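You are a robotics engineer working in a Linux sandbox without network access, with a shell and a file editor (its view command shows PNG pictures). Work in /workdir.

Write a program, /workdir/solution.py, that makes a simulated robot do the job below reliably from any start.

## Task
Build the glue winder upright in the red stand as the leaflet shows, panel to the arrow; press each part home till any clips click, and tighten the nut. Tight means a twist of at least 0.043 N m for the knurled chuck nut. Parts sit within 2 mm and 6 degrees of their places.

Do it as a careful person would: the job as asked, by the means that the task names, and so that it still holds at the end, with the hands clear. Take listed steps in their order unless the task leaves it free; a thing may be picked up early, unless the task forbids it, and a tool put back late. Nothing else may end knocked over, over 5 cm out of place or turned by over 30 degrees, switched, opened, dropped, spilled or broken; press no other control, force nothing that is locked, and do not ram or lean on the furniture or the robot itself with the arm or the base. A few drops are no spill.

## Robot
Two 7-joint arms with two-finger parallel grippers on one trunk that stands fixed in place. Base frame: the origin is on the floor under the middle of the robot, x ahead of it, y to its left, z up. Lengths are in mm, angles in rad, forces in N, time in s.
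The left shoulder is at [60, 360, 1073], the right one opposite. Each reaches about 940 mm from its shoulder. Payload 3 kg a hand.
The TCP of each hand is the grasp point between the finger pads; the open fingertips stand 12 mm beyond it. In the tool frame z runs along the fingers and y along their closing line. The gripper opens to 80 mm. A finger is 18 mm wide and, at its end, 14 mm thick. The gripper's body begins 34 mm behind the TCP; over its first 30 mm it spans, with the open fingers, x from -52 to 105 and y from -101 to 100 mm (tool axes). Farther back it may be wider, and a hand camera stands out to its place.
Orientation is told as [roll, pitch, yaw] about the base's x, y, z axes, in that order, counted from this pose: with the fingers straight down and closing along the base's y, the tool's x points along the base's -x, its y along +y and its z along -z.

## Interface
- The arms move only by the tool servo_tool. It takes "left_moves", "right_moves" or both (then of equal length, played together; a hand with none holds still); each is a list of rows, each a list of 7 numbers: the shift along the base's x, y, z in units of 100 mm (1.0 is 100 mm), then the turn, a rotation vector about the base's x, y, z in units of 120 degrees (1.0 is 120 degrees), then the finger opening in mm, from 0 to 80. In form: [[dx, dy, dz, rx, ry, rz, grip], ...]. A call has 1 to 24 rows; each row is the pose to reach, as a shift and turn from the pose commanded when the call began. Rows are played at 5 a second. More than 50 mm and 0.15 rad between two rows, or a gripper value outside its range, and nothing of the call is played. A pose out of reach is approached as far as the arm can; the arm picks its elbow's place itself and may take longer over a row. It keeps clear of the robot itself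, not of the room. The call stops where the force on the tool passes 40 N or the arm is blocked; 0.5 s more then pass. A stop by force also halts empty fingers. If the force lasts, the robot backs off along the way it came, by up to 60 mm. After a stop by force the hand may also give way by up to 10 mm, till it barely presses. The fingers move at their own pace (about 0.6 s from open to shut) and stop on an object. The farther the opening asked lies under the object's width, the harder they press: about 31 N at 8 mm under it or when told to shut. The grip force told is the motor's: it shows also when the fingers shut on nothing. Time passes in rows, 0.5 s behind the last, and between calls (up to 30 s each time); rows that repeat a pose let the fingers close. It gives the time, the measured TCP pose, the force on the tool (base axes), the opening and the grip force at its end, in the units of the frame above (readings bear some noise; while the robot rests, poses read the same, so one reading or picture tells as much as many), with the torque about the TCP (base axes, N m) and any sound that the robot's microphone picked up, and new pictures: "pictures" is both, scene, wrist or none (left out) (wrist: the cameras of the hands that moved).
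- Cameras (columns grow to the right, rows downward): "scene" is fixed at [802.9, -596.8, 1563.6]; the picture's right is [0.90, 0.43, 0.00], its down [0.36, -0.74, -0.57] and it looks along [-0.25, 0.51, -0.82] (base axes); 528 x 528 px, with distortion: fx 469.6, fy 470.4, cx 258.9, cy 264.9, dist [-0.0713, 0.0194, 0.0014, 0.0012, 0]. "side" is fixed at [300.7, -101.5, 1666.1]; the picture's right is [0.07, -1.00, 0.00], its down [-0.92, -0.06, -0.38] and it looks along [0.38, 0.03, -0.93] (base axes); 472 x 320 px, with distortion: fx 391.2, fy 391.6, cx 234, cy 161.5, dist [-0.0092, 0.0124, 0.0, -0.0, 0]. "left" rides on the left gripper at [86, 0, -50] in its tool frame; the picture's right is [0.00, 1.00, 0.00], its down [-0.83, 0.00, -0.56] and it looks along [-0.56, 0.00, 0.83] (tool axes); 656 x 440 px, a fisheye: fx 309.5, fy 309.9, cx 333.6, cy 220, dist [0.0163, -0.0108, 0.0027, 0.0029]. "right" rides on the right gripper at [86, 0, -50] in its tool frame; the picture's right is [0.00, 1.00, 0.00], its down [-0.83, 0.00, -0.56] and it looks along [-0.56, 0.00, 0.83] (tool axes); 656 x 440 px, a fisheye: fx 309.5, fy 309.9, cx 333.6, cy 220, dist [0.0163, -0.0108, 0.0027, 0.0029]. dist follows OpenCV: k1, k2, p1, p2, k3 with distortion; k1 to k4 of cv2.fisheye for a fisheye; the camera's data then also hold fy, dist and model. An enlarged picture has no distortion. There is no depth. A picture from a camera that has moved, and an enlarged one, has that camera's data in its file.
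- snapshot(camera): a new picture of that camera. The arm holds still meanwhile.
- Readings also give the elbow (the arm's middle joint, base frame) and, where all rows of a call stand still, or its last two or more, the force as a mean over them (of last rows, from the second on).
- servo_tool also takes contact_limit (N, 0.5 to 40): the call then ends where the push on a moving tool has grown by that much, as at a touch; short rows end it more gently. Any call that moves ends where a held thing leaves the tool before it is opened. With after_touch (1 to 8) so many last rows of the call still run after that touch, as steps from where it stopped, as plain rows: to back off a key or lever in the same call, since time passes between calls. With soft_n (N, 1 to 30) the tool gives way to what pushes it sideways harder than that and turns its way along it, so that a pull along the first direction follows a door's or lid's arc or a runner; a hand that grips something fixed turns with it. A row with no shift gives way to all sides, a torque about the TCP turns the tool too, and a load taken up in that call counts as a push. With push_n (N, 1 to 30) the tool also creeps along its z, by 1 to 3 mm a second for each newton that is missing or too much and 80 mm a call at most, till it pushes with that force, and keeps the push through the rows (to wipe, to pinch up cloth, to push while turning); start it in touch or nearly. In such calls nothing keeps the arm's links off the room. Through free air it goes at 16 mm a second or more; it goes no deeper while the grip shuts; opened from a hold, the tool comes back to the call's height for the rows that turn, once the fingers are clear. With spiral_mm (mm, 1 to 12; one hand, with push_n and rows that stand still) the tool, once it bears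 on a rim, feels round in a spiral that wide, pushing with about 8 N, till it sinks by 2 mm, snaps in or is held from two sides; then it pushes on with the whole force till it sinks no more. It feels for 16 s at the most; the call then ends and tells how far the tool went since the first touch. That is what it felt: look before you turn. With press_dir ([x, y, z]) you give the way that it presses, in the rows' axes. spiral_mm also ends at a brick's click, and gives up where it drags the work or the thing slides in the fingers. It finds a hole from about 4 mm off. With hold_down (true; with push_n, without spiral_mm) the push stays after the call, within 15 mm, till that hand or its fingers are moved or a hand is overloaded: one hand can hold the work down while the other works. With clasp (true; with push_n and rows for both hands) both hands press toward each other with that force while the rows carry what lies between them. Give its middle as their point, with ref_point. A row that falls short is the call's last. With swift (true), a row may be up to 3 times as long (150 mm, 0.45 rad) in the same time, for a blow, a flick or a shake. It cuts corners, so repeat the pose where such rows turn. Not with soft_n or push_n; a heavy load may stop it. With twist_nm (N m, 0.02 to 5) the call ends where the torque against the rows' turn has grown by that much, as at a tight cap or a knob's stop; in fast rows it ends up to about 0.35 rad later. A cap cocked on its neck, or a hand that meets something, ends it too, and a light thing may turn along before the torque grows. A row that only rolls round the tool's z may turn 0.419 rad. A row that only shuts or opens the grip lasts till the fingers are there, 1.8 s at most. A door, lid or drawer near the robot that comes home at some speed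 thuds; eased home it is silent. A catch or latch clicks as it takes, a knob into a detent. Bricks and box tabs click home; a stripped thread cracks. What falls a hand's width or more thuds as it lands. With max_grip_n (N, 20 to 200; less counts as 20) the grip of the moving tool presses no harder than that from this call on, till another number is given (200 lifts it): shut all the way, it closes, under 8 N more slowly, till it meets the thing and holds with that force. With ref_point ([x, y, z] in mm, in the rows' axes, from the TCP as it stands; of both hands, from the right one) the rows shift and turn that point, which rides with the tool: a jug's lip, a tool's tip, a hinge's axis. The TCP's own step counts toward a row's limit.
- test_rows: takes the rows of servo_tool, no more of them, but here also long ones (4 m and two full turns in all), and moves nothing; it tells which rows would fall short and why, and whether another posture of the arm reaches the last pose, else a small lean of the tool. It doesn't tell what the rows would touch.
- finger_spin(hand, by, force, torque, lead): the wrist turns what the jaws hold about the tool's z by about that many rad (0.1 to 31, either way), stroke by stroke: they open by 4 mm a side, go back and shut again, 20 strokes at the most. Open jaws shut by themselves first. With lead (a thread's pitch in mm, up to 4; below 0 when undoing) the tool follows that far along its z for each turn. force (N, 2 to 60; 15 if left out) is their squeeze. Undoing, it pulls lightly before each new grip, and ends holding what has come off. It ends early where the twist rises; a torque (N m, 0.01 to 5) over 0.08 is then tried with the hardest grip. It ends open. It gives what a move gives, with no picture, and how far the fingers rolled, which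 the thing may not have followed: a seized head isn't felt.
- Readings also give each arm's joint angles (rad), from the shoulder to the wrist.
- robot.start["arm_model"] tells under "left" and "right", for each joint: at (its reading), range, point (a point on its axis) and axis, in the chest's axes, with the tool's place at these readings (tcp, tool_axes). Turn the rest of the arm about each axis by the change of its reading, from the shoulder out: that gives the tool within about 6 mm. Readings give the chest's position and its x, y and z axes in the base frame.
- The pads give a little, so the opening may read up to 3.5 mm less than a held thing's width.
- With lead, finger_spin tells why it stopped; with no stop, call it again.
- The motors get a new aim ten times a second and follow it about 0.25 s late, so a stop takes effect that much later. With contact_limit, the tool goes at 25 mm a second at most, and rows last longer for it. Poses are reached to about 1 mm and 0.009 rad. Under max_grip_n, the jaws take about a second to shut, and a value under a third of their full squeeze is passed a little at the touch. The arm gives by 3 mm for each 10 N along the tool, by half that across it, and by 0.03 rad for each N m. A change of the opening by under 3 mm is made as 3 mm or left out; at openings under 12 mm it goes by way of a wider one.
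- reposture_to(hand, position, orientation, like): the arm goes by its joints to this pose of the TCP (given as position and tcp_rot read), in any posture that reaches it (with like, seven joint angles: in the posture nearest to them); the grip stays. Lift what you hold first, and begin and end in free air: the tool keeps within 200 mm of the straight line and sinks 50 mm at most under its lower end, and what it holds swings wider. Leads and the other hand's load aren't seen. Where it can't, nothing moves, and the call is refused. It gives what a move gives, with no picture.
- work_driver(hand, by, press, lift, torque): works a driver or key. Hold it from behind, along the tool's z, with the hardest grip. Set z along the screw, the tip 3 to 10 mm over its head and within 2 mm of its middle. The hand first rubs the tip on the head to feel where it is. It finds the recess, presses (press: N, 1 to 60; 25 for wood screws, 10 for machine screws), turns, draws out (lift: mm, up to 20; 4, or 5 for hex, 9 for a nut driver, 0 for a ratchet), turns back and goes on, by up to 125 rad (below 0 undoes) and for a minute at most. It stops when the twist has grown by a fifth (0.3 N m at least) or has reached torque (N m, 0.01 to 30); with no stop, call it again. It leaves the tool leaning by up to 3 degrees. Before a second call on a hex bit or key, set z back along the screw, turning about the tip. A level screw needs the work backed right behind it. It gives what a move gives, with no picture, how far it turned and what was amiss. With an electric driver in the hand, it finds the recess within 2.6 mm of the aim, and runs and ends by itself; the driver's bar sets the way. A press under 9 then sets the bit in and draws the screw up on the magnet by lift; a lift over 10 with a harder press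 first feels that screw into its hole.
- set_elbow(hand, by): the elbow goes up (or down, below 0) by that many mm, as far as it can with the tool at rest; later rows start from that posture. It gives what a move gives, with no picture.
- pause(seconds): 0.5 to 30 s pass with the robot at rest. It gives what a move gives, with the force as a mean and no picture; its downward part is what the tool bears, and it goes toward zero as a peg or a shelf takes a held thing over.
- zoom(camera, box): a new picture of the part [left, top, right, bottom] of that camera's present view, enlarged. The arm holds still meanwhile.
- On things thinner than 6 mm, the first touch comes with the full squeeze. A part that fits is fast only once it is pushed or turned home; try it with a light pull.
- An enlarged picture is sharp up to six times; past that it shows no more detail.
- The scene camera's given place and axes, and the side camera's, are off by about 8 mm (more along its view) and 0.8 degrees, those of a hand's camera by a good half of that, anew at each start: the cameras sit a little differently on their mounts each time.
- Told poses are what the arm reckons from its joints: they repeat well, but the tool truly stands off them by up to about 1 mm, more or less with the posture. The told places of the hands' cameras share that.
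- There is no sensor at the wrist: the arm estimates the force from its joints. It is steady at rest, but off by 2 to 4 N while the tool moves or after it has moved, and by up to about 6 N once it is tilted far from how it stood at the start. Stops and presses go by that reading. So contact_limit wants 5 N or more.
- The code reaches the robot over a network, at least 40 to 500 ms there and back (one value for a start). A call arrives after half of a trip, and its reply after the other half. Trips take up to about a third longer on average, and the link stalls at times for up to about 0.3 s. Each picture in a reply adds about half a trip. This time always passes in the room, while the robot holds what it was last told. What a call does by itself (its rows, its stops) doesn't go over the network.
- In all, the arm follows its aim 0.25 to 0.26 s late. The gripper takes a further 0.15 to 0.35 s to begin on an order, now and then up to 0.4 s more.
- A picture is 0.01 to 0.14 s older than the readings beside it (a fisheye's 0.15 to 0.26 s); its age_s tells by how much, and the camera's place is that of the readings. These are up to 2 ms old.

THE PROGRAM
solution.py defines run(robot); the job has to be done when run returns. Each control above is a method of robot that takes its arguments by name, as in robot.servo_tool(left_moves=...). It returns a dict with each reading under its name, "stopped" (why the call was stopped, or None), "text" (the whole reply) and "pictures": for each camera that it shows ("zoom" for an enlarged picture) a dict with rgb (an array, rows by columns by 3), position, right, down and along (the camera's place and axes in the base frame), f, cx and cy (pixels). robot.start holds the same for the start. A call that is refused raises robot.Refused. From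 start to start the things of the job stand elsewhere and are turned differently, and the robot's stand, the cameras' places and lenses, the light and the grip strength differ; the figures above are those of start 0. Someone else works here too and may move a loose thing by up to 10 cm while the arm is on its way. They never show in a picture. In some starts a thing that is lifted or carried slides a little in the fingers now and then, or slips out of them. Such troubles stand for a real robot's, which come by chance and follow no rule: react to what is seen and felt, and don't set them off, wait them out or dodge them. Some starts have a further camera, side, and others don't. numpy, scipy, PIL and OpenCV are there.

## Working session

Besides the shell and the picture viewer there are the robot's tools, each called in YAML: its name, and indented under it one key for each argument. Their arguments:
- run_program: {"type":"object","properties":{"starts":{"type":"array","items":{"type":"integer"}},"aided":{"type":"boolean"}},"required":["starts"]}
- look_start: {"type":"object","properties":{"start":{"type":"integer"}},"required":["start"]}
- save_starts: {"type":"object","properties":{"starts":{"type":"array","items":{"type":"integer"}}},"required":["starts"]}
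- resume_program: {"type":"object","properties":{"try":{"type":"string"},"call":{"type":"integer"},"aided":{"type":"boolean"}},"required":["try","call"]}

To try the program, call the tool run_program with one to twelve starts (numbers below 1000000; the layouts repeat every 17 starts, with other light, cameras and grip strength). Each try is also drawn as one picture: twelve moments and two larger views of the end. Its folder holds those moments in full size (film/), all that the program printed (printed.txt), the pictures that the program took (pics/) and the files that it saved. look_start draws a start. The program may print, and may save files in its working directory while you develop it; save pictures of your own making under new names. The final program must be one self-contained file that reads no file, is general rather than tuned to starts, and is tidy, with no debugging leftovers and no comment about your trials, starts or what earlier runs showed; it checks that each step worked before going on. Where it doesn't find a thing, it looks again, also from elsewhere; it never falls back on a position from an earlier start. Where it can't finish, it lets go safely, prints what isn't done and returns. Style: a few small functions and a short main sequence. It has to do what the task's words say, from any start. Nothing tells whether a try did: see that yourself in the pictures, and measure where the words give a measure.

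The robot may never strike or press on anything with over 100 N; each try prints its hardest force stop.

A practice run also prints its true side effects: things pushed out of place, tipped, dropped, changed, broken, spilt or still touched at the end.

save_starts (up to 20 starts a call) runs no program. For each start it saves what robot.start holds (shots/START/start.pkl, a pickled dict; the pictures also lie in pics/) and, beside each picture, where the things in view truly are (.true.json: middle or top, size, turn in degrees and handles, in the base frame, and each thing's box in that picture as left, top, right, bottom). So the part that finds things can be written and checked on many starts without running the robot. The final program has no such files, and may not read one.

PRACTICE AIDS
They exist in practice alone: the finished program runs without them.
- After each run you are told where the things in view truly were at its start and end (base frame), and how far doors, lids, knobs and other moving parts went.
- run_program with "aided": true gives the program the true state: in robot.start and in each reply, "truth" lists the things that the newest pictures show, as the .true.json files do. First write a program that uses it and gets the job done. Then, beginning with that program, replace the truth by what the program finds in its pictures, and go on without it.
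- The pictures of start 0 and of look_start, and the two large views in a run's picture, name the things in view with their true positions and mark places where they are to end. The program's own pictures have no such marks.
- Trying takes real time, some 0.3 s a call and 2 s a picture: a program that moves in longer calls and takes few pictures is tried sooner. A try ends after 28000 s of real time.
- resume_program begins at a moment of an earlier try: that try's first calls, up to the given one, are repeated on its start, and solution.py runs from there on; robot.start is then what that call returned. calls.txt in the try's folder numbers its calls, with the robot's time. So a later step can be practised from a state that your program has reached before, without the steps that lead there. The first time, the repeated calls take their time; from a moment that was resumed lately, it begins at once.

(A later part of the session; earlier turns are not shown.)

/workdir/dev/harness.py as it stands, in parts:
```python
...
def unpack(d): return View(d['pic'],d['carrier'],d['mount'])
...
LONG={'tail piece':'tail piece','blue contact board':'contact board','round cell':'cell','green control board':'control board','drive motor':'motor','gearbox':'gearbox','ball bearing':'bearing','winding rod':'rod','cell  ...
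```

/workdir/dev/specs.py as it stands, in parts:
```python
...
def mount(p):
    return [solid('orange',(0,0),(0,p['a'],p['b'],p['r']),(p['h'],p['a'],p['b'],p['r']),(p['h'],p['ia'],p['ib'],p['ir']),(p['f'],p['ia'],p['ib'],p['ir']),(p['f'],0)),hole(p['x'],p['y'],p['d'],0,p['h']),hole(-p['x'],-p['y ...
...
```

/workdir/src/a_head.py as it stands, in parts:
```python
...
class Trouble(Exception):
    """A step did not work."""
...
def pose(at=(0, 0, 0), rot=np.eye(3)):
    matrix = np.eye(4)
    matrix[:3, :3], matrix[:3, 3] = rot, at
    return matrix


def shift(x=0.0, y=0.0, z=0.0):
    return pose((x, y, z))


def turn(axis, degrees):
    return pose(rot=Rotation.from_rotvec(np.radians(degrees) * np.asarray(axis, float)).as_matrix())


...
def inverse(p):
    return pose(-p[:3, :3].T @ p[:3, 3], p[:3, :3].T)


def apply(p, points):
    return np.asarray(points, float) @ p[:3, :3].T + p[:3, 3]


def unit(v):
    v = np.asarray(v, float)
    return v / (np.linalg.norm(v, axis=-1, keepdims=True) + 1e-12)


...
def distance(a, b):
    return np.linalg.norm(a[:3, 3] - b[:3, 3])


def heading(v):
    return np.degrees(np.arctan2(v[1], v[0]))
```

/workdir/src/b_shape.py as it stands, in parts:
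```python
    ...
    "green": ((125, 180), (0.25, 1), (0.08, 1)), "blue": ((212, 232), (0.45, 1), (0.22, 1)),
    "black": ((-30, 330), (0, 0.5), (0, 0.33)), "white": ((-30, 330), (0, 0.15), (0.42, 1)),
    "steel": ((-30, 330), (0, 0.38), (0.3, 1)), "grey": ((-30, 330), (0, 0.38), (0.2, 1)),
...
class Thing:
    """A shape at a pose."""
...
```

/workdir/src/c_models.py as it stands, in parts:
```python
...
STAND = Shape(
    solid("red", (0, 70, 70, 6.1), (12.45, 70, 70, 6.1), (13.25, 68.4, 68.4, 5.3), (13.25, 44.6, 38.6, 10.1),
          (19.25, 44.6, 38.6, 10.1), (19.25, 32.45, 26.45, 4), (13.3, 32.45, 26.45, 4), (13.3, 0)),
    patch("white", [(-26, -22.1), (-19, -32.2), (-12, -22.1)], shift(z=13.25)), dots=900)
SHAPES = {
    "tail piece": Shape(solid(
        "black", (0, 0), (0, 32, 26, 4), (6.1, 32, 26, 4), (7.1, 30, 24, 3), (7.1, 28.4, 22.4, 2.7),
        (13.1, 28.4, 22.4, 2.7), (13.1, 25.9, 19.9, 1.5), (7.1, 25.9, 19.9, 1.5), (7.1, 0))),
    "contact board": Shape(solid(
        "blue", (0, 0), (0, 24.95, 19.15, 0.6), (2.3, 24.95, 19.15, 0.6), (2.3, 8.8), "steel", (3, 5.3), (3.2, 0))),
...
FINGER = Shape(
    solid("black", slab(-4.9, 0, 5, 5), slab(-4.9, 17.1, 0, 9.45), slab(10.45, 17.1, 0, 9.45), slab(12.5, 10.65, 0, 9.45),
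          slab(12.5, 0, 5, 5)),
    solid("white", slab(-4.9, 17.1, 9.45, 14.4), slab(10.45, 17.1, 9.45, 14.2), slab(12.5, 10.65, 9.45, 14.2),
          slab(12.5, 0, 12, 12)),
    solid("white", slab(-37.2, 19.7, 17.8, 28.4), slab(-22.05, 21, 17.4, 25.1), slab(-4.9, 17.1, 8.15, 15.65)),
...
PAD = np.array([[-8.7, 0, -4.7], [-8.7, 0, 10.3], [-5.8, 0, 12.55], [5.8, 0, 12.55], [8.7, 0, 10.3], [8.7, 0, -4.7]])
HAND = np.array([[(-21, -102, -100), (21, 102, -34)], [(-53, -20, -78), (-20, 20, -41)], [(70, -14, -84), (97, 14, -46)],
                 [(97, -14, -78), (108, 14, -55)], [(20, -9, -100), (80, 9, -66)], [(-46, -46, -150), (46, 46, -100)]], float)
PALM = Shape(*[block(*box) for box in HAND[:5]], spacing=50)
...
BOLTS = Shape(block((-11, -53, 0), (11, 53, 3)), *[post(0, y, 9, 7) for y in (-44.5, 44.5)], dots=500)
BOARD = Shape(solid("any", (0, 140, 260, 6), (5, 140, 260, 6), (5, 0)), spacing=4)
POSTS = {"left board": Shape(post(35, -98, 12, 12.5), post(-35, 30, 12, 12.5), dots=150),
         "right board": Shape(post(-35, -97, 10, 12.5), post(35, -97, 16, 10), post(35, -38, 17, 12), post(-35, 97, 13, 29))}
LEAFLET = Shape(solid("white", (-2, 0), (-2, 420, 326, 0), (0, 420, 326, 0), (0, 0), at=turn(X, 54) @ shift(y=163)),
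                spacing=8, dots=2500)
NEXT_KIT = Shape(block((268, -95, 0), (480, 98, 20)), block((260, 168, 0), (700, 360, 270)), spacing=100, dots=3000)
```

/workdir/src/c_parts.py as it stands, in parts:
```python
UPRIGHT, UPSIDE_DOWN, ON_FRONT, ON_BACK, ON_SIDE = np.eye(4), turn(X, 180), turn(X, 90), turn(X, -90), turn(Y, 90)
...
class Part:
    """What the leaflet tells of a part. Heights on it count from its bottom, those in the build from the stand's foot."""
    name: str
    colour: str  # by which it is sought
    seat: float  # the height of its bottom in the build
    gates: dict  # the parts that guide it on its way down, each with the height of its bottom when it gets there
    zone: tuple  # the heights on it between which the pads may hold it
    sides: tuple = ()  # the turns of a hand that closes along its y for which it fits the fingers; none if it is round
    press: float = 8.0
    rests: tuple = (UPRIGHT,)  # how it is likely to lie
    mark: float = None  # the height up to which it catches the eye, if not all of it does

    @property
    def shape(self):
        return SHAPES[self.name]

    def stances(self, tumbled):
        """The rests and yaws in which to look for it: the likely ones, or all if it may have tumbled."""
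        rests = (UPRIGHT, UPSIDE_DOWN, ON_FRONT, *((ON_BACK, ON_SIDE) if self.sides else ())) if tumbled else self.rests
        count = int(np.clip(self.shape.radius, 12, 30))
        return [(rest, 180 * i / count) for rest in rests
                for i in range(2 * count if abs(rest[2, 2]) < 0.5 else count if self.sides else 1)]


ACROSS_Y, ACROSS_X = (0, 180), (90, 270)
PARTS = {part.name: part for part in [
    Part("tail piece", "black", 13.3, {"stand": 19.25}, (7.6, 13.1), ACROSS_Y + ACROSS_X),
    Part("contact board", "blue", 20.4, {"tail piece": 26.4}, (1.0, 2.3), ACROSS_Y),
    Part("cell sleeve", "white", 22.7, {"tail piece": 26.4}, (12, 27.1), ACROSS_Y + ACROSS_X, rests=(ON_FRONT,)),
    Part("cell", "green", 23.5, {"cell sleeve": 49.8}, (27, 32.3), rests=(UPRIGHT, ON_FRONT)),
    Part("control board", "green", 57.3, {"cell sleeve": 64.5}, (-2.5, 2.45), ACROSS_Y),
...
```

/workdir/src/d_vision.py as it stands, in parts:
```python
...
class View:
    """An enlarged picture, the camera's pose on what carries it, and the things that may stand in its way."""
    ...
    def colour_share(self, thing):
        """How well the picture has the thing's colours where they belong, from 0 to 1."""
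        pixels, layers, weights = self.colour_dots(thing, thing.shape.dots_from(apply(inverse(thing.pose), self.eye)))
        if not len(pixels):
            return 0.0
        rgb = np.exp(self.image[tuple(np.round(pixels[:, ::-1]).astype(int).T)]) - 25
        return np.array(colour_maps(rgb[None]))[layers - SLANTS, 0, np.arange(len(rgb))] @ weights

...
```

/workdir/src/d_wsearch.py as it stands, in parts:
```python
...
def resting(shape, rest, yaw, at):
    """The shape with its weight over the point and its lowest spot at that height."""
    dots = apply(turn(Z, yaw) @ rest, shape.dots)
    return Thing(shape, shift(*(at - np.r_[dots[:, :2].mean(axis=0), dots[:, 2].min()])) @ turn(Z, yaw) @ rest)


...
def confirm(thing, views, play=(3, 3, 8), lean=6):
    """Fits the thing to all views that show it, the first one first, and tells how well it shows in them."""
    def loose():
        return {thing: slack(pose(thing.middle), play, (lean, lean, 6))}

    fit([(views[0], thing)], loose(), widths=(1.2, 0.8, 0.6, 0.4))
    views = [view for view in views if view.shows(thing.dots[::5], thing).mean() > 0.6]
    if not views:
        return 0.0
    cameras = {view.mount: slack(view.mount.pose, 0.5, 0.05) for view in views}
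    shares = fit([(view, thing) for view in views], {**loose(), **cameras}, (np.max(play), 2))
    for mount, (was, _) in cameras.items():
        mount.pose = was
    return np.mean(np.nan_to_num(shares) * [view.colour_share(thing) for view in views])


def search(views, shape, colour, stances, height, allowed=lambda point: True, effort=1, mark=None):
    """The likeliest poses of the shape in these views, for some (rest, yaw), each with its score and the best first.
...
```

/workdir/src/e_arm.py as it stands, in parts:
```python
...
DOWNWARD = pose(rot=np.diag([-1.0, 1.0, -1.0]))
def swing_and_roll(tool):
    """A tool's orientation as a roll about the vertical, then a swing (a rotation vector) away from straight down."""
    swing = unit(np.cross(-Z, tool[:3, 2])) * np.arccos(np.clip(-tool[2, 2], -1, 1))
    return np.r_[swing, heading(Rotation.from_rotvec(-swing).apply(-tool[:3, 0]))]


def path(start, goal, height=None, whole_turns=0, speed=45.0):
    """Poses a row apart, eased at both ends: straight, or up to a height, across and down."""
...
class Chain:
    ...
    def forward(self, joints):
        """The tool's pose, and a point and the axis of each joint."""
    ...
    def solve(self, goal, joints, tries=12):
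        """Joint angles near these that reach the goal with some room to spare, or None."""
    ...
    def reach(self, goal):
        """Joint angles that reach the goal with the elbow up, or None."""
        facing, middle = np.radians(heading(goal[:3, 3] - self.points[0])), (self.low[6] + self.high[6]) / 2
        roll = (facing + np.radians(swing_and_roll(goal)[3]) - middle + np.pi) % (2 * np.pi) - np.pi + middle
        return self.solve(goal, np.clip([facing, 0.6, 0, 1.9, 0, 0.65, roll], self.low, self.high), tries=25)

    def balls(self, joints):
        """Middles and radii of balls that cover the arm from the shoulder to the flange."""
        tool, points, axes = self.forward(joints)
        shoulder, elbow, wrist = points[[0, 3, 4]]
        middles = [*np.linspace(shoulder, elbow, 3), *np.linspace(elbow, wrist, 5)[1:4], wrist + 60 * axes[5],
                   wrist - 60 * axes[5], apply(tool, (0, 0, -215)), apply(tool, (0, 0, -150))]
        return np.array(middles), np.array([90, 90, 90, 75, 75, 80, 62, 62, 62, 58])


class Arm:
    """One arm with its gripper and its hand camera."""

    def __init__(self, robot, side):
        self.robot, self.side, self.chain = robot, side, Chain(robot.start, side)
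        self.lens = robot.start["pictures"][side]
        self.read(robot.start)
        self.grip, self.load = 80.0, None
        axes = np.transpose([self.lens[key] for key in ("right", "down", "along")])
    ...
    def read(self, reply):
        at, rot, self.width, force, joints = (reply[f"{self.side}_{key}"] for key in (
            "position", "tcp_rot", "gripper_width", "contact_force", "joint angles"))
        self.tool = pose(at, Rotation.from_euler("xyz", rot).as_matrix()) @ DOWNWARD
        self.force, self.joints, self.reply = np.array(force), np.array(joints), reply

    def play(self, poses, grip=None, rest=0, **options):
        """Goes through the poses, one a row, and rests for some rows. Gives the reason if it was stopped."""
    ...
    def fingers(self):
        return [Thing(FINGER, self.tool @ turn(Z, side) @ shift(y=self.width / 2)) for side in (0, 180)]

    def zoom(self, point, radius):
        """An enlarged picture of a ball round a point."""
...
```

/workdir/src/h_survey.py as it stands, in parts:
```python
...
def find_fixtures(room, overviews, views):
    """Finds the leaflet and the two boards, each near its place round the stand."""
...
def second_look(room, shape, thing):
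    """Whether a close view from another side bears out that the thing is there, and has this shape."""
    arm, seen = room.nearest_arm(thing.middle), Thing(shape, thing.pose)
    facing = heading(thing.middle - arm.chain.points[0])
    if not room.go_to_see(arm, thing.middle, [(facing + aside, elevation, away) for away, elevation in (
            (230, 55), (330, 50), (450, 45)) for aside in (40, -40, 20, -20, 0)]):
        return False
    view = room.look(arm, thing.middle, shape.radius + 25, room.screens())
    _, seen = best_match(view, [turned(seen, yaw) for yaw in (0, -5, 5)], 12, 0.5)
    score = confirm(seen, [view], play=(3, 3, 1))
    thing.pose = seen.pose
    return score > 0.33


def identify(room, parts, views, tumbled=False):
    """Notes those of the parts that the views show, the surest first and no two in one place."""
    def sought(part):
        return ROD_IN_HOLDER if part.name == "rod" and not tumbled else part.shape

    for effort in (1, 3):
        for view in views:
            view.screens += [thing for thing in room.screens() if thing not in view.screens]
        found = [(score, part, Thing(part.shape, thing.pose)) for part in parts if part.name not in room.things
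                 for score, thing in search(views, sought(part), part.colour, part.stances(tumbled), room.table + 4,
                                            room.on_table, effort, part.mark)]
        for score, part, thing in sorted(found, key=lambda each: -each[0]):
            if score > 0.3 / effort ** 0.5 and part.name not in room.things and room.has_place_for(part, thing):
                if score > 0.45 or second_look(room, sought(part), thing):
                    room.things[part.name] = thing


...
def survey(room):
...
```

View /workdir/pics/crop.png

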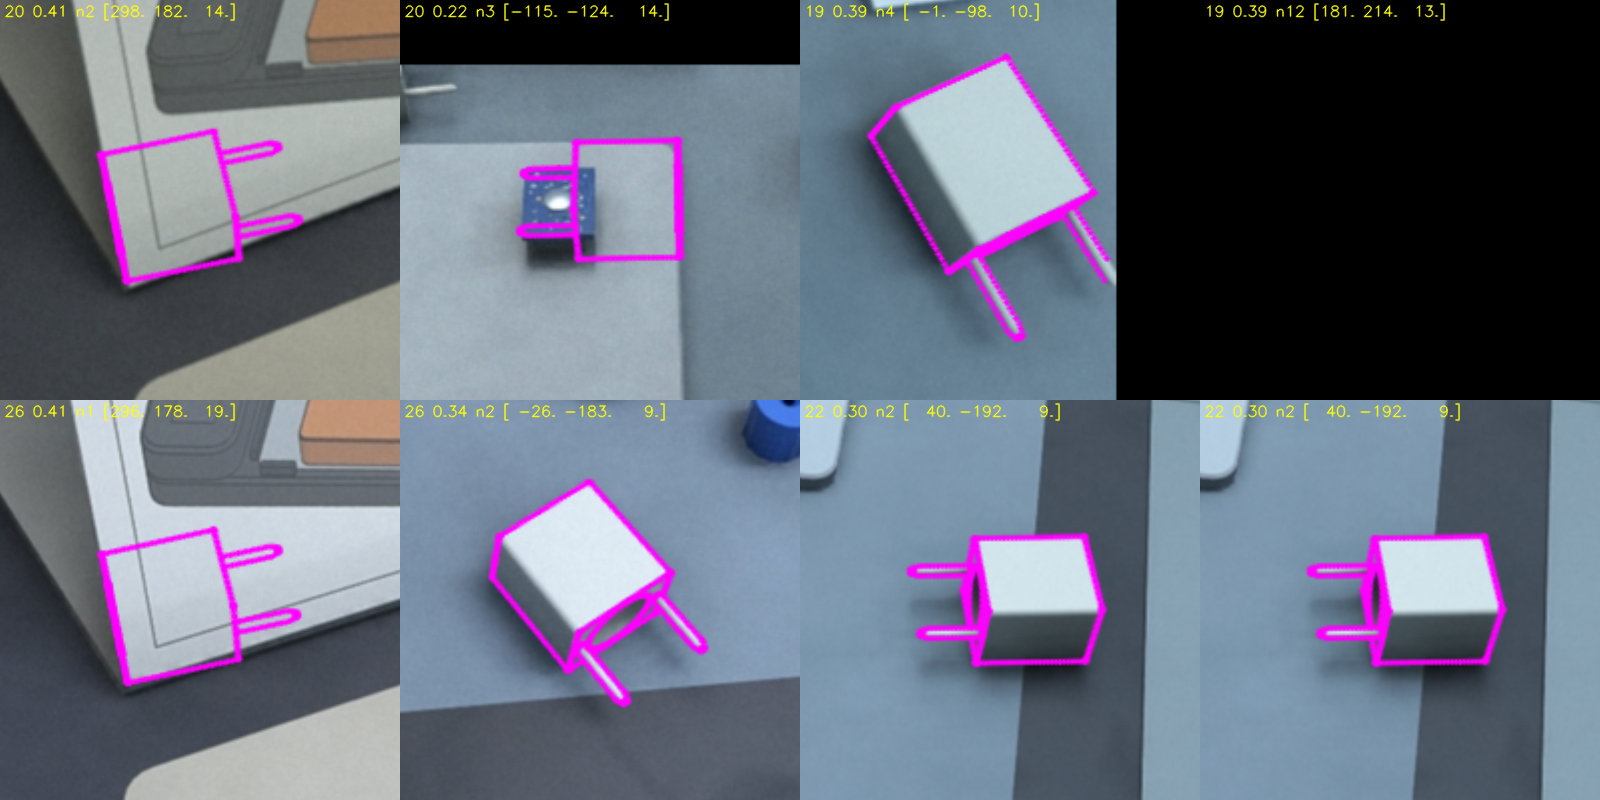

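```bash
cd /workdir && sed -i 's/"white": ((-30, 330), (0, 0.15), (0.42, 1))/"white": ((-30, 330), (0, 0.15), (0.25, 1))/' src/b_shape.py && python3 - <<'EOF'
p='src/d_wsearch.py'; s=open(p).read()
s=s.replace("return np.mean(np.nan_to_num(shares) * [view.colour_share(thing) for view in views])","return np.mean(np.nan_to_num(shares) * [view.colour_share(thing) for view in views]) * (1 if len(views) > 1 else 0.8)")
open(p,'w').write(s)
p='src/h_survey.py'; s=open(p).read()
s=s.replace("return score > 0.33","return score > 0.27").replace("if score > 0.3 / effort ** 0.5","if score > 0.26 / effort ** 0.4")
open(p,'w').write(s)
EOF
cat > src/f_room.py <<'EOF'


# ---------------------------------------------------------------- moving about

TABLE_HEIGHT = 740.0  # a first guess, till the stand is found


def finger_boxes(narrowest, widest):
    """Boxes round the fingers between two openings, in the tool's axes."""
    boxes = np.array([[(-8.7, 0, -5), (8.7, 14.2, 10.3)], [(-6, 0, 10), (6, 14.2, 12.4)], [(-10.5, 8, -36), (10.5, 27, -5)]])
    boxes += np.array([[0, narrowest / 2, 0], [0, widest / 2, 0]])
    return np.r_[boxes, np.sort(boxes * (1, -1, 1), axis=1)]


def hand_boxes(opening, load=None):
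    """Boxes round the fingers, the hand and what it holds, in the tool's axes."""
    held = [] if load is None else [[(each.min(axis=0), each.max(axis=0)) for each in np.array_split(
        load.dots[np.argsort(load.shape.dots[:, 2])], 4)]]
    return np.concatenate([finger_boxes(0, opening), HAND, *held])


def gap(boxes, tool, points):
    """The least gap between boxes on the tool and these points."""
    local = apply(inverse(tool), points[np.abs(points - tool[:3, 3]).max(axis=1) < 190])
    return np.maximum(boxes[:, :1] - local, local - boxes[:, 1:]).max(axis=2).min(initial=100)


def lowest(boxes, tool):
    return tool[2, 3] + np.minimum(boxes[:, 0] * tool[2, :3], boxes[:, 1] * tool[2, :3]).sum(axis=1).min()


class Room:
    """The two arms and what is known of their surroundings."""

    def __init__(self, robot):
        self.arms = [Arm(robot, side) for side in ("left", "right")]
        self.things, self.built, self.misses, self.table = {}, ["stand"], {}, TABLE_HEIGHT

    def other(self, arm):
        return self.arms[arm is self.arms[0]]

    def nearest_arm(self, point):
        return min(self.arms, key=lambda arm: np.linalg.norm(arm.chain.points[0] - point))

    def loose(self):
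        return [name for name in self.things if name in PARTS and name not in self.built]

    def screens(self):
        return [thing for name, thing in self.things.items() if name not in (*POSTS, "bolts")]

    def dots(self, without=()):
        return np.concatenate([np.zeros((0, 3))] + [t.dots for name, t in self.things.items() if name not in without])

    def floor(self, points, margin=0.0):
        """The height of the table or the board under each point, the boards taken wider by the margin."""
        boards = [np.abs(apply(inverse(self.things[name].pose), points)[..., :2]) < BOARD.high[:2] + margin for name in POSTS]
        return self.table + BOARD.high[2] * np.any(np.all(boards, axis=-1), axis=0)

    def on_table(self, point):
        x, y, _ = apply(inverse(self.things["stand"].pose), point)
        return -315 < x < 400 and -240 < y < 220

    def has_place_for(self, part, thing):
        """Whether a part may be there: on the table, not in another thing and not where it was looked for in vain."""
        others = cKDTree(self.dots(without=POSTS))
        return (self.on_table(thing.middle) and -12 < thing.dots[:, 2].min() - self.table < 25
                and np.mean(others.query(thing.dots)[0] < 2) < 0.15
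                and all(np.linalg.norm(thing.middle - miss) > 6 for miss in self.misses.get(part.name, ())))

    def links_clear(self, arm, joints, dots):
        """Whether the arm's links keep off the table and the things."""
        middles, radii = arm.chain.balls(joints)
        low = middles[:, 2] - radii < dots[:, 2].max(initial=self.table) + 15
        return (np.all(middles[:, 2] - radii > self.table + 15)
                and np.all(np.linalg.norm(middles[low, None] - dots[::3], axis=2) > radii[low, None] + 10))

    def arms_clear(self, arm, joints):
        """Whether the arm keeps off the other one."""
        other = self.other(arm)
        (mine, my_radii), (theirs, their_radii) = arm.chain.balls(joints, True), other.chain.balls(other.joints, True)
        return np.all(np.linalg.norm(mine[:, None] - theirs, axis=2) > my_radii[:, None] + their_radii + 20)

    def follow(self, arm, poses, dots):
        """Whether the arm can go through these poses."""
        joints = arm.joints
        for tool in poses:
            joints = arm.chain.solve(tool, joints)
            if joints is None or not (self.links_clear(arm, joints, dots) and self.arms_clear(arm, joints)):
                return False
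        return True

    def route(self, arm, goal, opening):
        """The lowest clear way to the goal, or None."""
        def room_at(tool):
            return min(gap(boxes, tool, dots), lowest(boxes, tool) - self.table - 4)

        start, boxes, dots = arm.tool, hand_boxes(opening, arm.load), self.dots()
        wanted = min(12, room_at(start) - 0.5, room_at(goal) - 0.5)
        roll = (swing_and_roll(goal)[3] - swing_and_roll(start)[3] + 180) % 360 - 180
        top = max(start[2, 3], goal[2, 3])
        for whole_turns in (0, -int(np.sign(roll))):
            if abs(arm.joints[6] + np.radians(roll + 360 * whole_turns) - (arm.chain.low[6] + arm.chain.high[6]) / 2) > 4.4:
                continue
            for height in (None, top, top + 40, top + 90, top + 160):
                if all(room_at(tool) >= wanted for tool in path(start, goal, height, whole_turns, speed=12)):
                    poses = path(start, goal, height, whole_turns)
                    if self.follow(arm, poses, dots):
                        return poses
                    if height is not None:
                        break
        return None

    def try_move(self, arm, goal, grip=None, rest=2):
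        """Moves the arm to the goal if there is a clear way, and tells whether there was one."""
        way = self.route(arm, goal, max(arm.width, arm.grip if grip is None else grip))
        if way is not None and arm.play(way, grip, rest):
            raise Trouble(f"the {arm.side} arm was stopped on its way: {arm.reply['stopped']}")
        return way is not None

    def move(self, arm, goal, grip=None, rest=2):
        """Moves the arm to the goal, if need be with the other arm out of the way and by way of home."""
        if self.try_move(arm, goal, grip, rest):
            return
        self.park(self.other(arm))
        if not (self.try_move(arm, goal, grip, rest) or self.park(arm) and self.try_move(arm, goal, grip, rest)):
            raise Trouble(f"the {arm.side} arm finds no clear way")

    def park(self, arm):
        return distance(arm.tool, arm.home) < 20 or self.try_move(arm, arm.home, rest=0)

    def hands(self):
        return [thing for arm in self.arms for thing in (*arm.fingers(), Thing(PALM, arm.tool))]

    def look(self, arm, point, radius, screens=()):
        return View(arm.zoom(point, radius), arm.tool, arm.mount, [*self.hands(), *screens])

    def go_to_see(self, arm, point, stations):
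        """Brings the arm's camera to the first (azimuth, elevation, distance) from the point that it can reach."""
        boxes, dots = hand_boxes(80), self.dots()
        for azimuth, elevation, away in stations:
            tool = pose(point) @ turn(Z, azimuth) @ turn(Y, -max(35 - elevation, 0)) @ DOWNWARD
            tool[:3, 3] += apply(turn(Z, azimuth) @ turn(Y, elevation), -away * X) - tool[:3, :3] @ arm.mount[:3, 3]
            if gap(boxes, tool, dots) > 20 and lowest(boxes, tool) > self.table + 30:
                joints = arm.chain.reach(tool)
                if joints is not None and self.arms_clear(arm, joints) and self.try_move(arm, tool, 80):
                    return True
        return False
EOF
python3 - <<'EOF'
p='/workdir/src/e_arm.py'; s=open(p).read()
a=s.index('    def balls('); b=s.index('class Arm:')
s=s[:a]+'''    def balls(self, joints, with_hand=False):
        """Middles and radii of balls that cover the arm from the shoulder to the flange, or to the fingers."""
        tool, points, axes = self.forward(joints)
        shoulder, elbow, wrist = points[[0, 3, 4]]
        ends = [(0, 0, -215), (0, 0, -150), (0, -55, -65), (0, 55, -65), (70, 0, -70), (0, 0, -20)][:6 if with_hand else 2]
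        middles = np.array([*np.linspace(shoulder, elbow, 3), *np.linspace(elbow, wrist, 5)[1:4], wrist + 60 * axes[5],
                            wrist - 60 * axes[5], *apply(tool, ends)])
        return middles, np.array([90, 90, 90, 75, 75, 80, 62, 62, 62, 58, 58, 58, 50, 55][:len(middles)])


'''+s[b:]
s=s.replace('''        facing, middle = np.radians(''','''        if np.linalg.norm(apply(goal, -207 * Z) - self.points[0]) > 810:
            return None
        facing, middle = np.radians(''')
open(p,'w').write(s)
p='/workdir/src/c_parts.py'; s=open(p).read()
s=s.replace('''    def stances(''','''    def width(self, side):
        """How wide it is between the pads of a hand that is turned by side."""
        corners = self.shape.triangles.reshape(-1, 3)
        below_top = corners[:, 2] > min(self.zone[0], corners[:, 2].max() - 1)
        return 2 * np.max(corners[below_top] @ turn(Z, side)[:3, 1])

    def stances(''')
open(p,'w').write(s)
EOF
cat > src/i_plan.py <<'EOF'


# ---------------------------------------------------------------- choosing grasps

TILTS = sorted({*range(-165, 181, 15), -50, -40, 40, 50})
HAND_CORNERS = np.array([corner for box in HAND for corner in itertools.product(*box.T)])


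@dataclass(eq=False)
class Grasp:
    """A way to hold a part: the hand is turned by side about the part's axis and tilted about its closing line."""
    part: Part
    side: float
    tilt: float

    def __post_init__(self):
        self.width = self.part.width(self.side)
        self.opening = max(self.width + 7, 14)
        self.boxes = finger_boxes(self.width, self.opening)
        self.tips = np.concatenate([PAD + y * Y for y in np.unique(self.boxes[[0, 3], :, 1])])
        tool = turn(Z, self.side) @ turn(Y, self.tilt) @ DOWNWARD @ shift(x=4 * np.sin(np.radians(self.tilt)), z=-7.5)
        self.pose = shift(z=self.part.zone[0] - apply(tool, PAD)[:, 2].min()) @ tool

    def firm(self, on_part):
        """Whether the pads of a tool at this pose on the part cover enough of its axis."""
        heights = np.arange(max(self.part.zone[0], 0), self.part.zone[1], 0.1)
        x, _, z = np.abs(apply(inverse(on_part), heights[:, None] * Z) - 4 * Z).T
        return np.sum((x < 7.5) & (z < 8.6) & (0.78 * x + z < 13)) >= min(0.6 * len(heights), 40)

    def over_floor(self, room, at):
        """The tool's pose on the part at a pose, raised till the fingertips clear the floor; None if it holds badly."""
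        tips = apply(at @ self.pose, self.tips)
        tool = shift(z=max(0.0, 0.8 - np.min(tips[:, 2] - room.floor(tips, 1.5)))) @ at @ self.pose
        return tool if abs(tool[2, 1]) < 0.35 and tool[2, 2] < -0.4 and self.firm(inverse(at) @ tool) else None


@dataclass(eq=False)
class Move:
    """One grasp that takes a part to a goal, and the loose parts that are in its way."""
    arm: Arm
    grasp: Grasp
    goal: np.ndarray
    blockers: list


class Planner:
    """Finds ways to move one part among the other things."""

    def __init__(self, room, part):
        self.room, self.part = room, part
        self.grasps = [Grasp(part, side, tilt) for side in part.sides or range(0, 360, 30) for tilt in TILTS]
        self.loose = {name: room.things[name].dots for name in room.loose() if name != part.name}
        self.build = room.dots(without=set(room.things) - set(room.built))
        self.fixed = room.dots(without=[*room.loose(), *room.built])
        self.everything, self.holds, self.reached = room.dots(without=[part.name]), {}, {}

    def judge(self, grasp, tool):
        """What it costs to have the hand there, and the loose parts in its way; None if it can't be there."""
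        corners = apply(tool, HAND_CORNERS)
        headroom = np.min(corners[:, 2] - self.room.floor(corners, 15))
        if (headroom < 4 or gap(grasp.boxes, tool, self.build) < 0.1 or gap(grasp.boxes, tool, self.fixed) < 0.4
                or min(gap(HAND, tool, dots) for dots in (self.build, self.fixed)) < 5):
            return None
        gaps = {name: min(gap(grasp.boxes, tool, dots), gap(HAND, tool, dots) - 2)
                for name, dots in self.loose.items() if np.abs(dots[0] - tool[:3, 3]).max() < 220}
        blockers = [name for name in gaps if gaps[name] < 2]
        tight = min([10, headroom, *[each for each in gaps.values() if each >= 2]])
        return 1.5 * np.arccos(np.clip(-tool[2, 2], -1, 1)) + 3 / tight + 6 * len(blockers), blockers

    def reaches(self, arm, tool, rise):
        """Whether the arm gets there, and that much higher too."""
        key = arm.side, rise, tool.round(1).tobytes()
        if key not in self.reached:
            joints = arm.chain.reach(tool)
            self.reached[key] = (joints is not None and self.room.links_clear(arm, joints, self.everything)
                                 and arm.chain.solve(shift(z=rise) @ tool, joints) is not None)
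        return self.reached[key]

    def holds_at(self, at):
        """The grasps that can take the part from a pose, each with the tool's pose, its cost and what is in the way."""
        if at.tobytes() not in self.holds:
            tools = [(grasp, grasp.over_floor(self.room, at)) for grasp in self.grasps]
            dots = apply(at, self.part.shape.dots)
            judged = [(grasp, tool, self.judge(grasp, tool)) for grasp, tool in tools
                      if tool is not None and gap(HAND, tool, dots) > 4]
            self.holds[at.tobytes()] = [(grasp, tool, *verdict) for grasp, tool, verdict in judged if verdict]
        return self.holds[at.tobytes()]

    def best_move(self, at, goals, rise=30):
        """The best way to take the part from a pose to one of the goals in one grasp, or None."""
        options = []
        for (grasp, taking, cost, blockers), goal in itertools.product(self.holds_at(at), goals):
            leaving = goal @ inverse(at) @ taking
            tips = apply(leaving, grasp.tips)
            verdict = leaving[2, 2] < -0.4 and np.all(tips[:, 2] > self.room.floor(tips) + 0.3) and self.judge(grasp, leaving)
            for arm in self.room.arms if verdict else ():
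                effort = sum(np.linalg.norm(tool[:3, 3] - arm.chain.points[0]) / 500
                             + 0.2 * tool[:3, 0] @ unit(tool[:3, 3] - arm.chain.points[0]) for tool in (taking, leaving))
                options.append((cost + verdict[0] + effort + 0.2 * (grasp.side in ACROSS_X and bool(self.part.sides))
                                + 5 * abs(taking[2, 1]), taking, leaving, Move(arm, grasp, goal, blockers + verdict[1])))
        for _, taking, leaving, move in sorted(options, key=lambda option: option[0]):
            if self.reaches(move.arm, taking, 50) and self.reaches(move.arm, leaving, rise):
                return move
        return None

    def seats(self):
        """The poses in the build that are right for the part."""
        spins = (0,) if self.part.name == "housing" else (0, 180) if self.part.sides else range(0, 360, 30)
        return [self.room.things["stand"].pose @ shift(z=self.part.seat) @ turn(Z, spin) for spin in spins]

    def free_spots(self, away_from=()):
        """A few level places on the mat and the boards with much room round them, near the robot and off these points."""
        grid = apply(self.room.things["stand"].pose, list(itertools.product(range(-230, 231, 10), range(-170, 121, 10), [0])))
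        crowd = np.r_[self.everything[self.everything[:, 2] < self.room.table + 100], np.reshape(away_from, (-1, 3))]
        space, size = cKDTree(crowd[:, :2]).query(grid[:, :2])[0], np.linalg.norm(self.part.shape.high[:2]) + 3
        near = np.min([np.linalg.norm(grid - arm.chain.points[0], axis=1) for arm in self.room.arms], axis=0)
        good = (space > self.part.shape.radius + 8) & (self.room.floor(grid, size) == self.room.floor(grid, -size))
        spots = []
        for spot in grid[good][np.argsort((near / 8 - np.minimum(space, 80))[good])]:
            if len(spots) < 5 and all(np.linalg.norm(spot - other) > 60 for other in spots):
                spots.append(np.r_[spot[:2], self.room.floor(spot)])
        return spots

    def stopovers(self, at, rests, away_from=()):
        """Poses at free spots in which the part lies flat, in lists by spot and rest."""
        for spot, rest in itertools.product(self.free_spots(away_from), rests):
            things = [resting(self.part.shape, rest, yaw, spot) for yaw in range(0, 360, 30)]
            yield [thing.pose for thing in things
                   if np.all(self.room.floor(thing.dots, 3) == spot[2]) and np.all(self.room.floor(thing.dots, -3) == spot[2])]

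    def toward_seat(self, at, stops):
        """The first move of a way into the build on which the part is put down so many times, or None."""
        if not stops:
            return self.best_move(at, self.seats(), max(self.part.gates.values()) - self.part.seat + 15)
        rest = nearest_rest(at)
        for rests in ([UPRIGHT], [rest]) if rest is not UPRIGHT else ([UPRIGHT],):
            for goals in self.stopovers(at, rests):
                moves = [move for move in (self.best_move(at, [goal]) for goal in goals) if move]
                for move in sorted(moves, key=lambda move: len(move.blockers)):
                    if self.toward_seat(move.goal, stops - 1):
                        return move
        return None


def nearest_rest(at):
    return max((UPRIGHT, UPSIDE_DOWN, ON_FRONT, ON_BACK, ON_SIDE, inverse(ON_SIDE)), key=lambda rest: rest[2] @ (at[2] * (1, 1, 1, 0)))
EOF
cat > dev/plan1.py <<'EOF'
import os; os.environ['OPENBLAS_NUM_THREADS']='1'
exec(open('/workdir/dev/lib.py').read()); cv2.setNumThreads(1)
import types
res=pickle.load(open('dev/cal1.pkl','rb'))
def load(k):
    c=f'dev/room{k}.pkl'; f=f'runs/010_start{k}/survey.pkl'
    if not os.path.exists(c):
        o=pickle.load(open(f,'rb')); S=res[f,'right'][1]
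        def mk(s,d):
            v=unpack(d); v.mount.pose=res[f,s][0]; v.screens=[Thing(FINGER,v.carrier@turn(Z,a)@shift(y=40)) for a in(0,180)]+[Thing(PALM,v.carrier)]; return v
        room=Room(types.SimpleNamespace(start=o['start'])); room.things['stand']=Thing(STAND,S)
        find_fixtures(room,[mk(s,d) for s,d in o['wide'][1::2]],[mk(s,d) for s,c_,d in o['tiles']])
        T={LONG.get(n,n):t for n,t in o['truth'].items()}
        for n,p in PARTS.items():
            t=T[n]; th=Thing(p.shape,pose(t['centre'])@turn(Z,t['yaw'])@turn(X,t['tilt'])@pose(-p.shape.middle))
            if n in('chuck body',) or n=='cell' and t['tilt']>45:
                vs=[mk(s,d) for s,c_,d in o['tiles']]; th=search(vs,p.shape,p.colour,p.stances(False),744,lambda q:np.linalg.norm(q-t['centre'])<25)[0][1]
            if abs(t['tilt'])<2 or abs(t['tilt']-90)<2 or n=='chuck body':
                low=th.dots[:,2].min(); fl=room.floor(th.dots).max() if n=='chuck body' else room.floor(th.middle)
                if abs(low-fl)<3.5: th.pose[2,3]+=fl-low
            room.things[n]=th
        pickle.dump((o['start'],freeze(room)),open(c,'wb'))
    st,fr=pickle.load(open(c,'rb')); room=Room(types.SimpleNamespace(start=st)); thaw(room,fr); return room
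if __name__=='__main__':
  for k in sys.argv[1:]:
    room=load(k); line=''; t00=time.time(); S=room.things['stand'].pose
    for n,p in PARTS.items():
        t0=time.time(); line+=' | '+n[:8]
        for _ in range(4):
            pl=Planner(room,p); at=room.things[n].pose
            for stops in range(3):
                m=pl.toward_seat(at,stops)
                if m: break
            if not m: line+=' !!NONE'; break
            if m.grasp.tilt or stops or m.blockers: line+=' %s%d/%d'%(m.arm.side[0],m.grasp.side,m.grasp.tilt)+(' B%s'%m.blockers if m.blockers else '')+('>up' if stops and m.goal[2,2]>.9 else '>lay' if stops else '')
            room.things[n].pose=m.goal
            if not stops: break
        room.things[n].pose=S@shift(z=p.seat); room.built.append(n)
        if time.time()-t0>5: line+=' (%.0fs)'%(time.time()-t0)
    print(k,line,'%.0fs'%(time.time()-t00),flush=True)
EOF
cat >> dev/harness.py <<'EOF'
ALLSH={**SHAPES,**POSTS,'stand':STAND,'bolts':BOLTS,'leaflet':LEAFLET,'next kit':NEXT_KIT}
def freeze(room): return dict(things={n:t.pose.copy() for n,t in room.things.items()},built=list(room.built),table=room.table,misses=dict(room.misses),arms=[(a.mount,a.grip,None if a.load is None else ([n for n in SHAPES if SHAPES[n] is a.load.shape][0],a.load.pose)) for a in room.arms])
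def thaw(room,f):
    room.things={n:Thing(ALLSH[n],p.copy()) for n,p in f['things'].items()}; room.built=list(f['built']); room.table=f['table']; room.misses=dict(f['misses'])
    for a,(m,g,l) in zip(room.arms,f['arms']): a.mount,a.grip,a.load=m,g,l and Thing(SHAPES[l[0]],l[1])
EOF
(timeout 550 python3 dev/plan1.py 18 19 20 21 22 23 > /tmp/a.txt 2>&1 &  timeout 550 python3 dev/plan1.py 24 25 26 29 31 33 > /tmp/b.txt 2>&1; wait); cat /tmp/a.txt /tmp/b.txt
```

```text
18  | tail pie | contact  !!NONE (114s) | cell sle l270/-45 B['rod'] | cell | control  | motor mo | motor | gearbox | bearing (6s) | housing r270/-90 B['rod']>lay l270/-60 | nose pie | chuck bo !!NONE | collet (5s) | rod (6s) | nut r150/40 141s
19  | tail pie | contact  !!NONE (119s) | cell sle l90/60 | cell | control  | motor mo | motor | gearbox !!NONE | bearing (5s) | housing !!NONE | nose pie | chuck bo !!NONE | collet r270/-30 | rod (8s) | nut r240/40 145s
20  | tail pie | contact  !!NONE (132s) | cell sle l90/60 B['housing'] | cell | control  | motor mo | motor | gearbox | bearing (6s) | housing l90/60 | nose pie | chuck bo r270/-60 | collet (6s) | rod (7s) | nut !!NONE 158s
24  | tail pie | contact  !!NONE (94s) | cell sle !!NONE | cell | control  | motor mo | motor | gearbox | bearing (7s) | housing !!NONE | nose pie | chuck bo !!NONE | collet r330/-15 (5s) | rod (7s) | nut r180/40 (5s) 125s
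25  | tail pie | contact  !!NONE (119s) | cell sle r90/135>lay l90/60 | cell | control  | motor mo | motor | gearbox r0/30 | bearing (7s) | housing !!NONE | nose pie | chuck bo r270/-60 | collet (7s) | rod (7s) | nut r210/40 148s
26  | tail pie | contact  !!NONE (166s) | cell sle l90/60 | cell | control  | motor mo | motor | gearbox | bearing (6s) | housing !!NONE | nose pie | chuck bo r270/-50 | collet | rod (5s) | nut l90/40 190s
```

```bash
cd /workdir && python3 - <<'EOF'
p='src/c_parts.py'; s=open(p).read()
s=s.replace('''    press: float = 8.0
''','''    press: float = 8.0
    drop: float = 0.0  # how far over its seat it is let go, where the fingers can't follow it
''').replace("(1.0, 2.3), ACROSS_Y)","(1.2, 2.3), ACROSS_Y, drop=5.1)")
open(p,'w').write(s)
p='src/i_plan.py'; s=open(p).read()
s=s.replace("shift(z=self.part.seat) @ turn(Z, spin)","shift(z=self.part.seat + self.part.drop) @ turn(Z, spin)")
s=s.replace('''    tilt: float

''','''    tilt: float
    tips_at: float

''').replace("shift(z=self.part.zone[0] - apply","shift(z=self.tips_at - apply")
s=s.replace("[Grasp(part, side, tilt) for side in part.sides or range(0, 360, 30) for tilt in TILTS]","""[Grasp(part, side, tilt, tips_at) for side in part.sides or range(0, 360, 30) for tilt in TILTS
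                       for tips_at in np.linspace(part.zone[0], part.zone[1] - 4, 1 + (part.zone[1] - part.zone[0] > 9))]""")
s=s.replace("+ 5 * abs(taking[2, 1]),","+ 5 * abs(taking[2, 1]) + 0.1 * (grasp.tips_at - self.part.zone[0]),")
open(p,'w').write(s)
EOF
cat > dev/plan2.py <<'EOF'
exec(open('/workdir/dev/plan1.py').read().split("if __name__")[0])
k,name=sys.argv[1:3]; room=load(k); S=room.things['stand'].pose
for n,p in PARTS.items():
    if n==name: break
    room.things[n].pose=S@shift(z=p.seat); room.built.append(n)
t0=time.time(); pl=Planner(room,p); at=room.things[n].pose; print(k,n,'at',apply(inverse(S),room.things[n].middle),'top dir',heading(at[:3,2]),at[2,:3],'dist',[(int(np.linalg.norm((room.things[n].middle-a.chain.points[0])[:2])),int(heading(room.things[n].middle-a.chain.points[0]))) for a in room.arms],'init %.2f'%(time.time()-t0))
for g in pl.grasps:
    t=g.over_floor(room,at)
    if t is None or g.tips_at!=p.zone[0]: continue
    c=apply(t,HAND_CORNERS)
    print(g.side,g.tilt,'self %.0f head %.0f'%(gap(HAND,t,room.things[n].dots),np.min(c[:,2]-room.floor(c,15))),'fix %.0f %.0f'%(gap(g.boxes,t,pl.fixed),gap(HAND,t,pl.fixed)),'bld %.0f %.0f'%(gap(g.boxes,t,pl.build),gap(HAND,t,pl.build)),pl.judge(g,t) is not None,[int(pl.reaches(a,t,50)) for a in room.arms],'seat',[(pl.judge(g,s@inverse(at)@t) is not None,[int(pl.reaches(a,s@inverse(at)@t,90)) for a in room.arms]) for s in pl.seats()[::6]])
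print('spots',[apply(inverse(S),x).round().tolist() for x in pl.free_spots()])
EOF
python3 dev/plan2.py 24 housing; python3 dev/plan2.py 24 "chuck body";  python3 dev/plan2.py 19 "housing"
```

```text
24 housing at [ 34.94 118.96  13.32] top dir 28.00000000000001 [0. 1. 0.] dist [(818, -23), (844, 27)] init 0.02
90 30 self 18 head -51 fix 1 -25 bld 89 100 False [0, 0] seat [(True, [1, 0])]
90 40 self 18 head -31 fix 2 -24 bld 79 100 False [0, 0] seat [(True, [1, 0])]
90 45 self 19 head -21 fix 3 -25 bld 73 99 False [0, 0] seat [(True, [0, 0])]
90 50 self 19 head -10 fix 6 -25 bld 72 93 False [0, 0] seat [(True, [0, 0])]
90 60 self 21 head 9 fix 8 -8 bld 79 87 False [0, 0] seat [(True, [0, 0])]
90 75 self 24 head 39 fix 10 -5 bld 93 76 False [0, 0] seat [(True, [0, 0])]
90 90 self 28 head 55 fix 10 -7 bld 99 57 False [0, 0] seat [(True, [0, 0])]
90 105 self 17 head 47 fix 11 9 bld 99 57 True [0, 0] seat [(True, [0, 0])]
90 120 self 3 head 31 fix 11 22 bld 85 36 True [1, 1] seat [(False, [0, 0])]
90 135 self -10 head 12 fix 12 30 bld 74 3 False [0, 0] seat [(False, [0, 0])]
90 150 self -11 head -7 fix 12 10 bld 54 -10 False [0, 0] seat [(False, [0, 0])]
270 -150 self -6 head -47 fix 12 -9 bld 54 -10 False [0, 0] seat [(False, [0, 0])]
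270 -135 self 3 head -17 fix 12 -11 bld 74 -8 False [0, 0] seat [(False, [0, 0])]
270 -120 self 8 head 13 fix 11 4 bld 85 2 False [1, 1] seat [(False, [0, 0])]
270 -105 self 19 head 41 fix 11 18 bld 99 14 True [0, 0] seat [(False, [0, 0])]
270 -90 self 28 head 55 fix 10 11 bld 99 31 True [0, 0] seat [(False, [0, 0])]
270 -75 self 24 head 45 fix 10 -0 bld 93 42 False [0, 0] seat [(True, [0, 0])]
270 -60 self 21 head 27 fix 8 -12 bld 79 61 False [0, 0] seat [(True, [0, 0])]
270 -50 self 19 head 14 fix 6 -25 bld 72 77 False [0, 0] seat [(True, [0, 0])]
270 -45 self 19 head 8 fix 3 -25 bld 73 85 False [0, 0] seat [(True, [0, 0])]
270 -40 self 18 head 2 fix 2 -24 bld 79 98 False [0, 0] seat [(True, [1, 0])]
270 -30 self 18 head -10 fix 1 -25 bld 89 100 False [0, 0] seat [(True, [1, 0])]
spots [[-230.0, -170.0, 1.0], [-180.0, -100.0, 6.0], [70.0, -120.0, -1.0], [-130.0, 60.0, 6.0], [-190.0, 60.0, 6.0]]
24 chuck body at [-68.43 120.86   6.87] top dir 105.52729528693948 [-0.04  1.   -0.01] dist [(724, -20), (821, 34)] init 0.05
90 30 self 32 head -53 fix 10 -21 bld 57 85 False [0, 0] seat [(True, [1, 0]), (True, [1, 1])]
90 40 self 33 head -34 fix 13 -20 bld 49 75 False [0, 0] seat [(True, [1, 0]), (True, [1, 1])]
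90 45 self 34 head -24 fix 14 -18 bld 47 69 False [1, 0] seat [(True, [0, 0]), (True, [1, 1])]
90 50 self 35 head -14 fix 14 -15 bld 47 65 False [1, 0] seat [(True, [0, 0]), (True, [1, 1])]
90 60 self 36 head 5 fix 14 -11 bld 52 59 False [1, 0] seat [(True, [0, 0]), (True, [1, 0])]
90 75 self 37 head 33 fix 14 -5 bld 60 52 False [1, 0] seat [(True, [0, 0]), (True, [1, 0])]
90 90 self 36 head 39 fix 17 -2 bld 63 41 False [1, 0] seat [(True, [0, 0]), (True, [1, 0])]
90 105 self 34 head 34 fix 19 2 bld 63 27 False [1, 0] seat [(False, [0, 0]), (True, [0, 0])]
270 -105 self 34 head 34 fix 19 2 bld 63 19 False [1, 0] seat [(False, [0, 0]), (False, [0, 0])]
270 -90 self 36 head 39 fix 17 -2 bld 63 36 False [1, 0] seat [(True, [0, 0]), (True, [0, 0])]
270 -75 self 37 head 34 fix 14 -5 bld 60 37 False [1, 0] seat [(True, [0, 0]), (True, [1, 0])]
270 -60 self 36 head 23 fix 14 -11 bld 52 42 False [1, 0] seat [(True, [0, 0]), (True, [1, 0])]
270 -50 self 35 head 11 fix 14 -15 bld 47 48 False [1, 0] seat [(True, [0, 0]), (True, [1, 1])]
270 -45 self 34 head 5 fix 14 -18 bld 47 51 False [1, 0] seat [(True, [0, 0]), (True, [1, 1])]
270 -40 self 33 head -1 fix 13 -20 bld 49 63 False [0, 0] seat [(True, [1, 0]), (True, [1, 1])]
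270 -30 self 32 head -12 fix 10 -21 bld 57 88 False [0, 0] seat [(True, [1, 0]), (True, [1, 1])]
spots [[-230.0, -170.0, 1.0], [-230.0, -110.0, 1.0], [-230.0, 60.0, 1.0], [-160.0, 70.0, 6.0], [-170.0, -100.0, 5.0]]
19 housing at [180.61 149.51  12.9 ] top dir -51.00000000000001 [0. 1. 0.] dist [(886, -30), (814, 19)] init 0.02
90 30 self 20 head -48 fix 5 -20 bld 100 100 False [0, 0] seat [(True, [1, 1])]
90 40 self 20 head -28 fix 9 -21 bld 100 100 False [0, 0] seat [(True, [1, 1])]
90 45 self 20 head -18 fix 8 -21 bld 100 100 False [0, 0] seat [(True, [1, 1])]
90 50 self 21 head -8 fix 11 -19 bld 100 100 False [0, 0] seat [(True, [1, 1])]
90 60 self 22 head 11 fix 13 -17 bld 100 100 False [0, 0] seat [(True, [1, 0])]
90 75 self 24 head 39 fix 15 -14 bld 100 100 False [0, 0] seat [(True, [1, 0])]
90 90 self 28 head 50 fix 18 1 bld 100 100 False [0, 0] seat [(True, [0, 0])]
90 105 self 17 head 44 fix 18 -3 bld 100 100 False [0, 0] seat [(True, [0, 0])]
90 120 self 3 head 31 fix 18 -11 bld 100 100 False [0, 0] seat [(False, [0, 0])]
90 135 self -10 head 12 fix 18 -15 bld 100 100 False [0, 0] seat [(False, [0, 0])]
90 150 self -11 head -7 fix 13 -20 bld 100 100 False [0, 0] seat [(False, [0, 0])]
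270 -150 self -6 head -47 fix 13 -20 bld 100 100 False [0, 0] seat [(False, [0, 0])]
270 -135 self 3 head -17 fix 18 -15 bld 100 100 False [0, 0] seat [(False, [0, 0])]
270 -120 self 8 head 13 fix 18 -11 bld 100 100 False [0, 0] seat [(False, [0, 0])]
270 -105 self 19 head 41 fix 18 -3 bld 100 100 False [0, 0] seat [(False, [0, 0])]
270 -90 self 28 head 50 fix 18 1 bld 100 100 False [0, 0] seat [(False, [0, 0])]
270 -75 self 24 head 42 fix 15 -14 bld 100 100 False [0, 0] seat [(True, [1, 0])]
270 -60 self 22 head 29 fix 13 -17 bld 100 100 False [0, 0] seat [(True, [1, 0])]
270 -50 self 21 head 17 fix 11 -19 bld 100 100 False [0, 0] seat [(True, [1, 1])]
270 -45 self 20 head 11 fix 8 -21 bld 100 100 False [0, 0] seat [(True, [1, 1])]
270 -40 self 20 head 5 fix 9 -21 bld 100 100 False [0, 0] seat [(True, [1, 1])]
270 -30 self 20 head -7 fix 5 -20 bld 100 100 False [0, 0] seat [(True, [1, 1])]
spots [[-200.0, -100.0, 5.0], [-230.0, 120.0, 1.0], [-110.0, -50.0, 5.0], [-130.0, 60.0, 5.0], [-170.0, 120.0, 1.0]]
```

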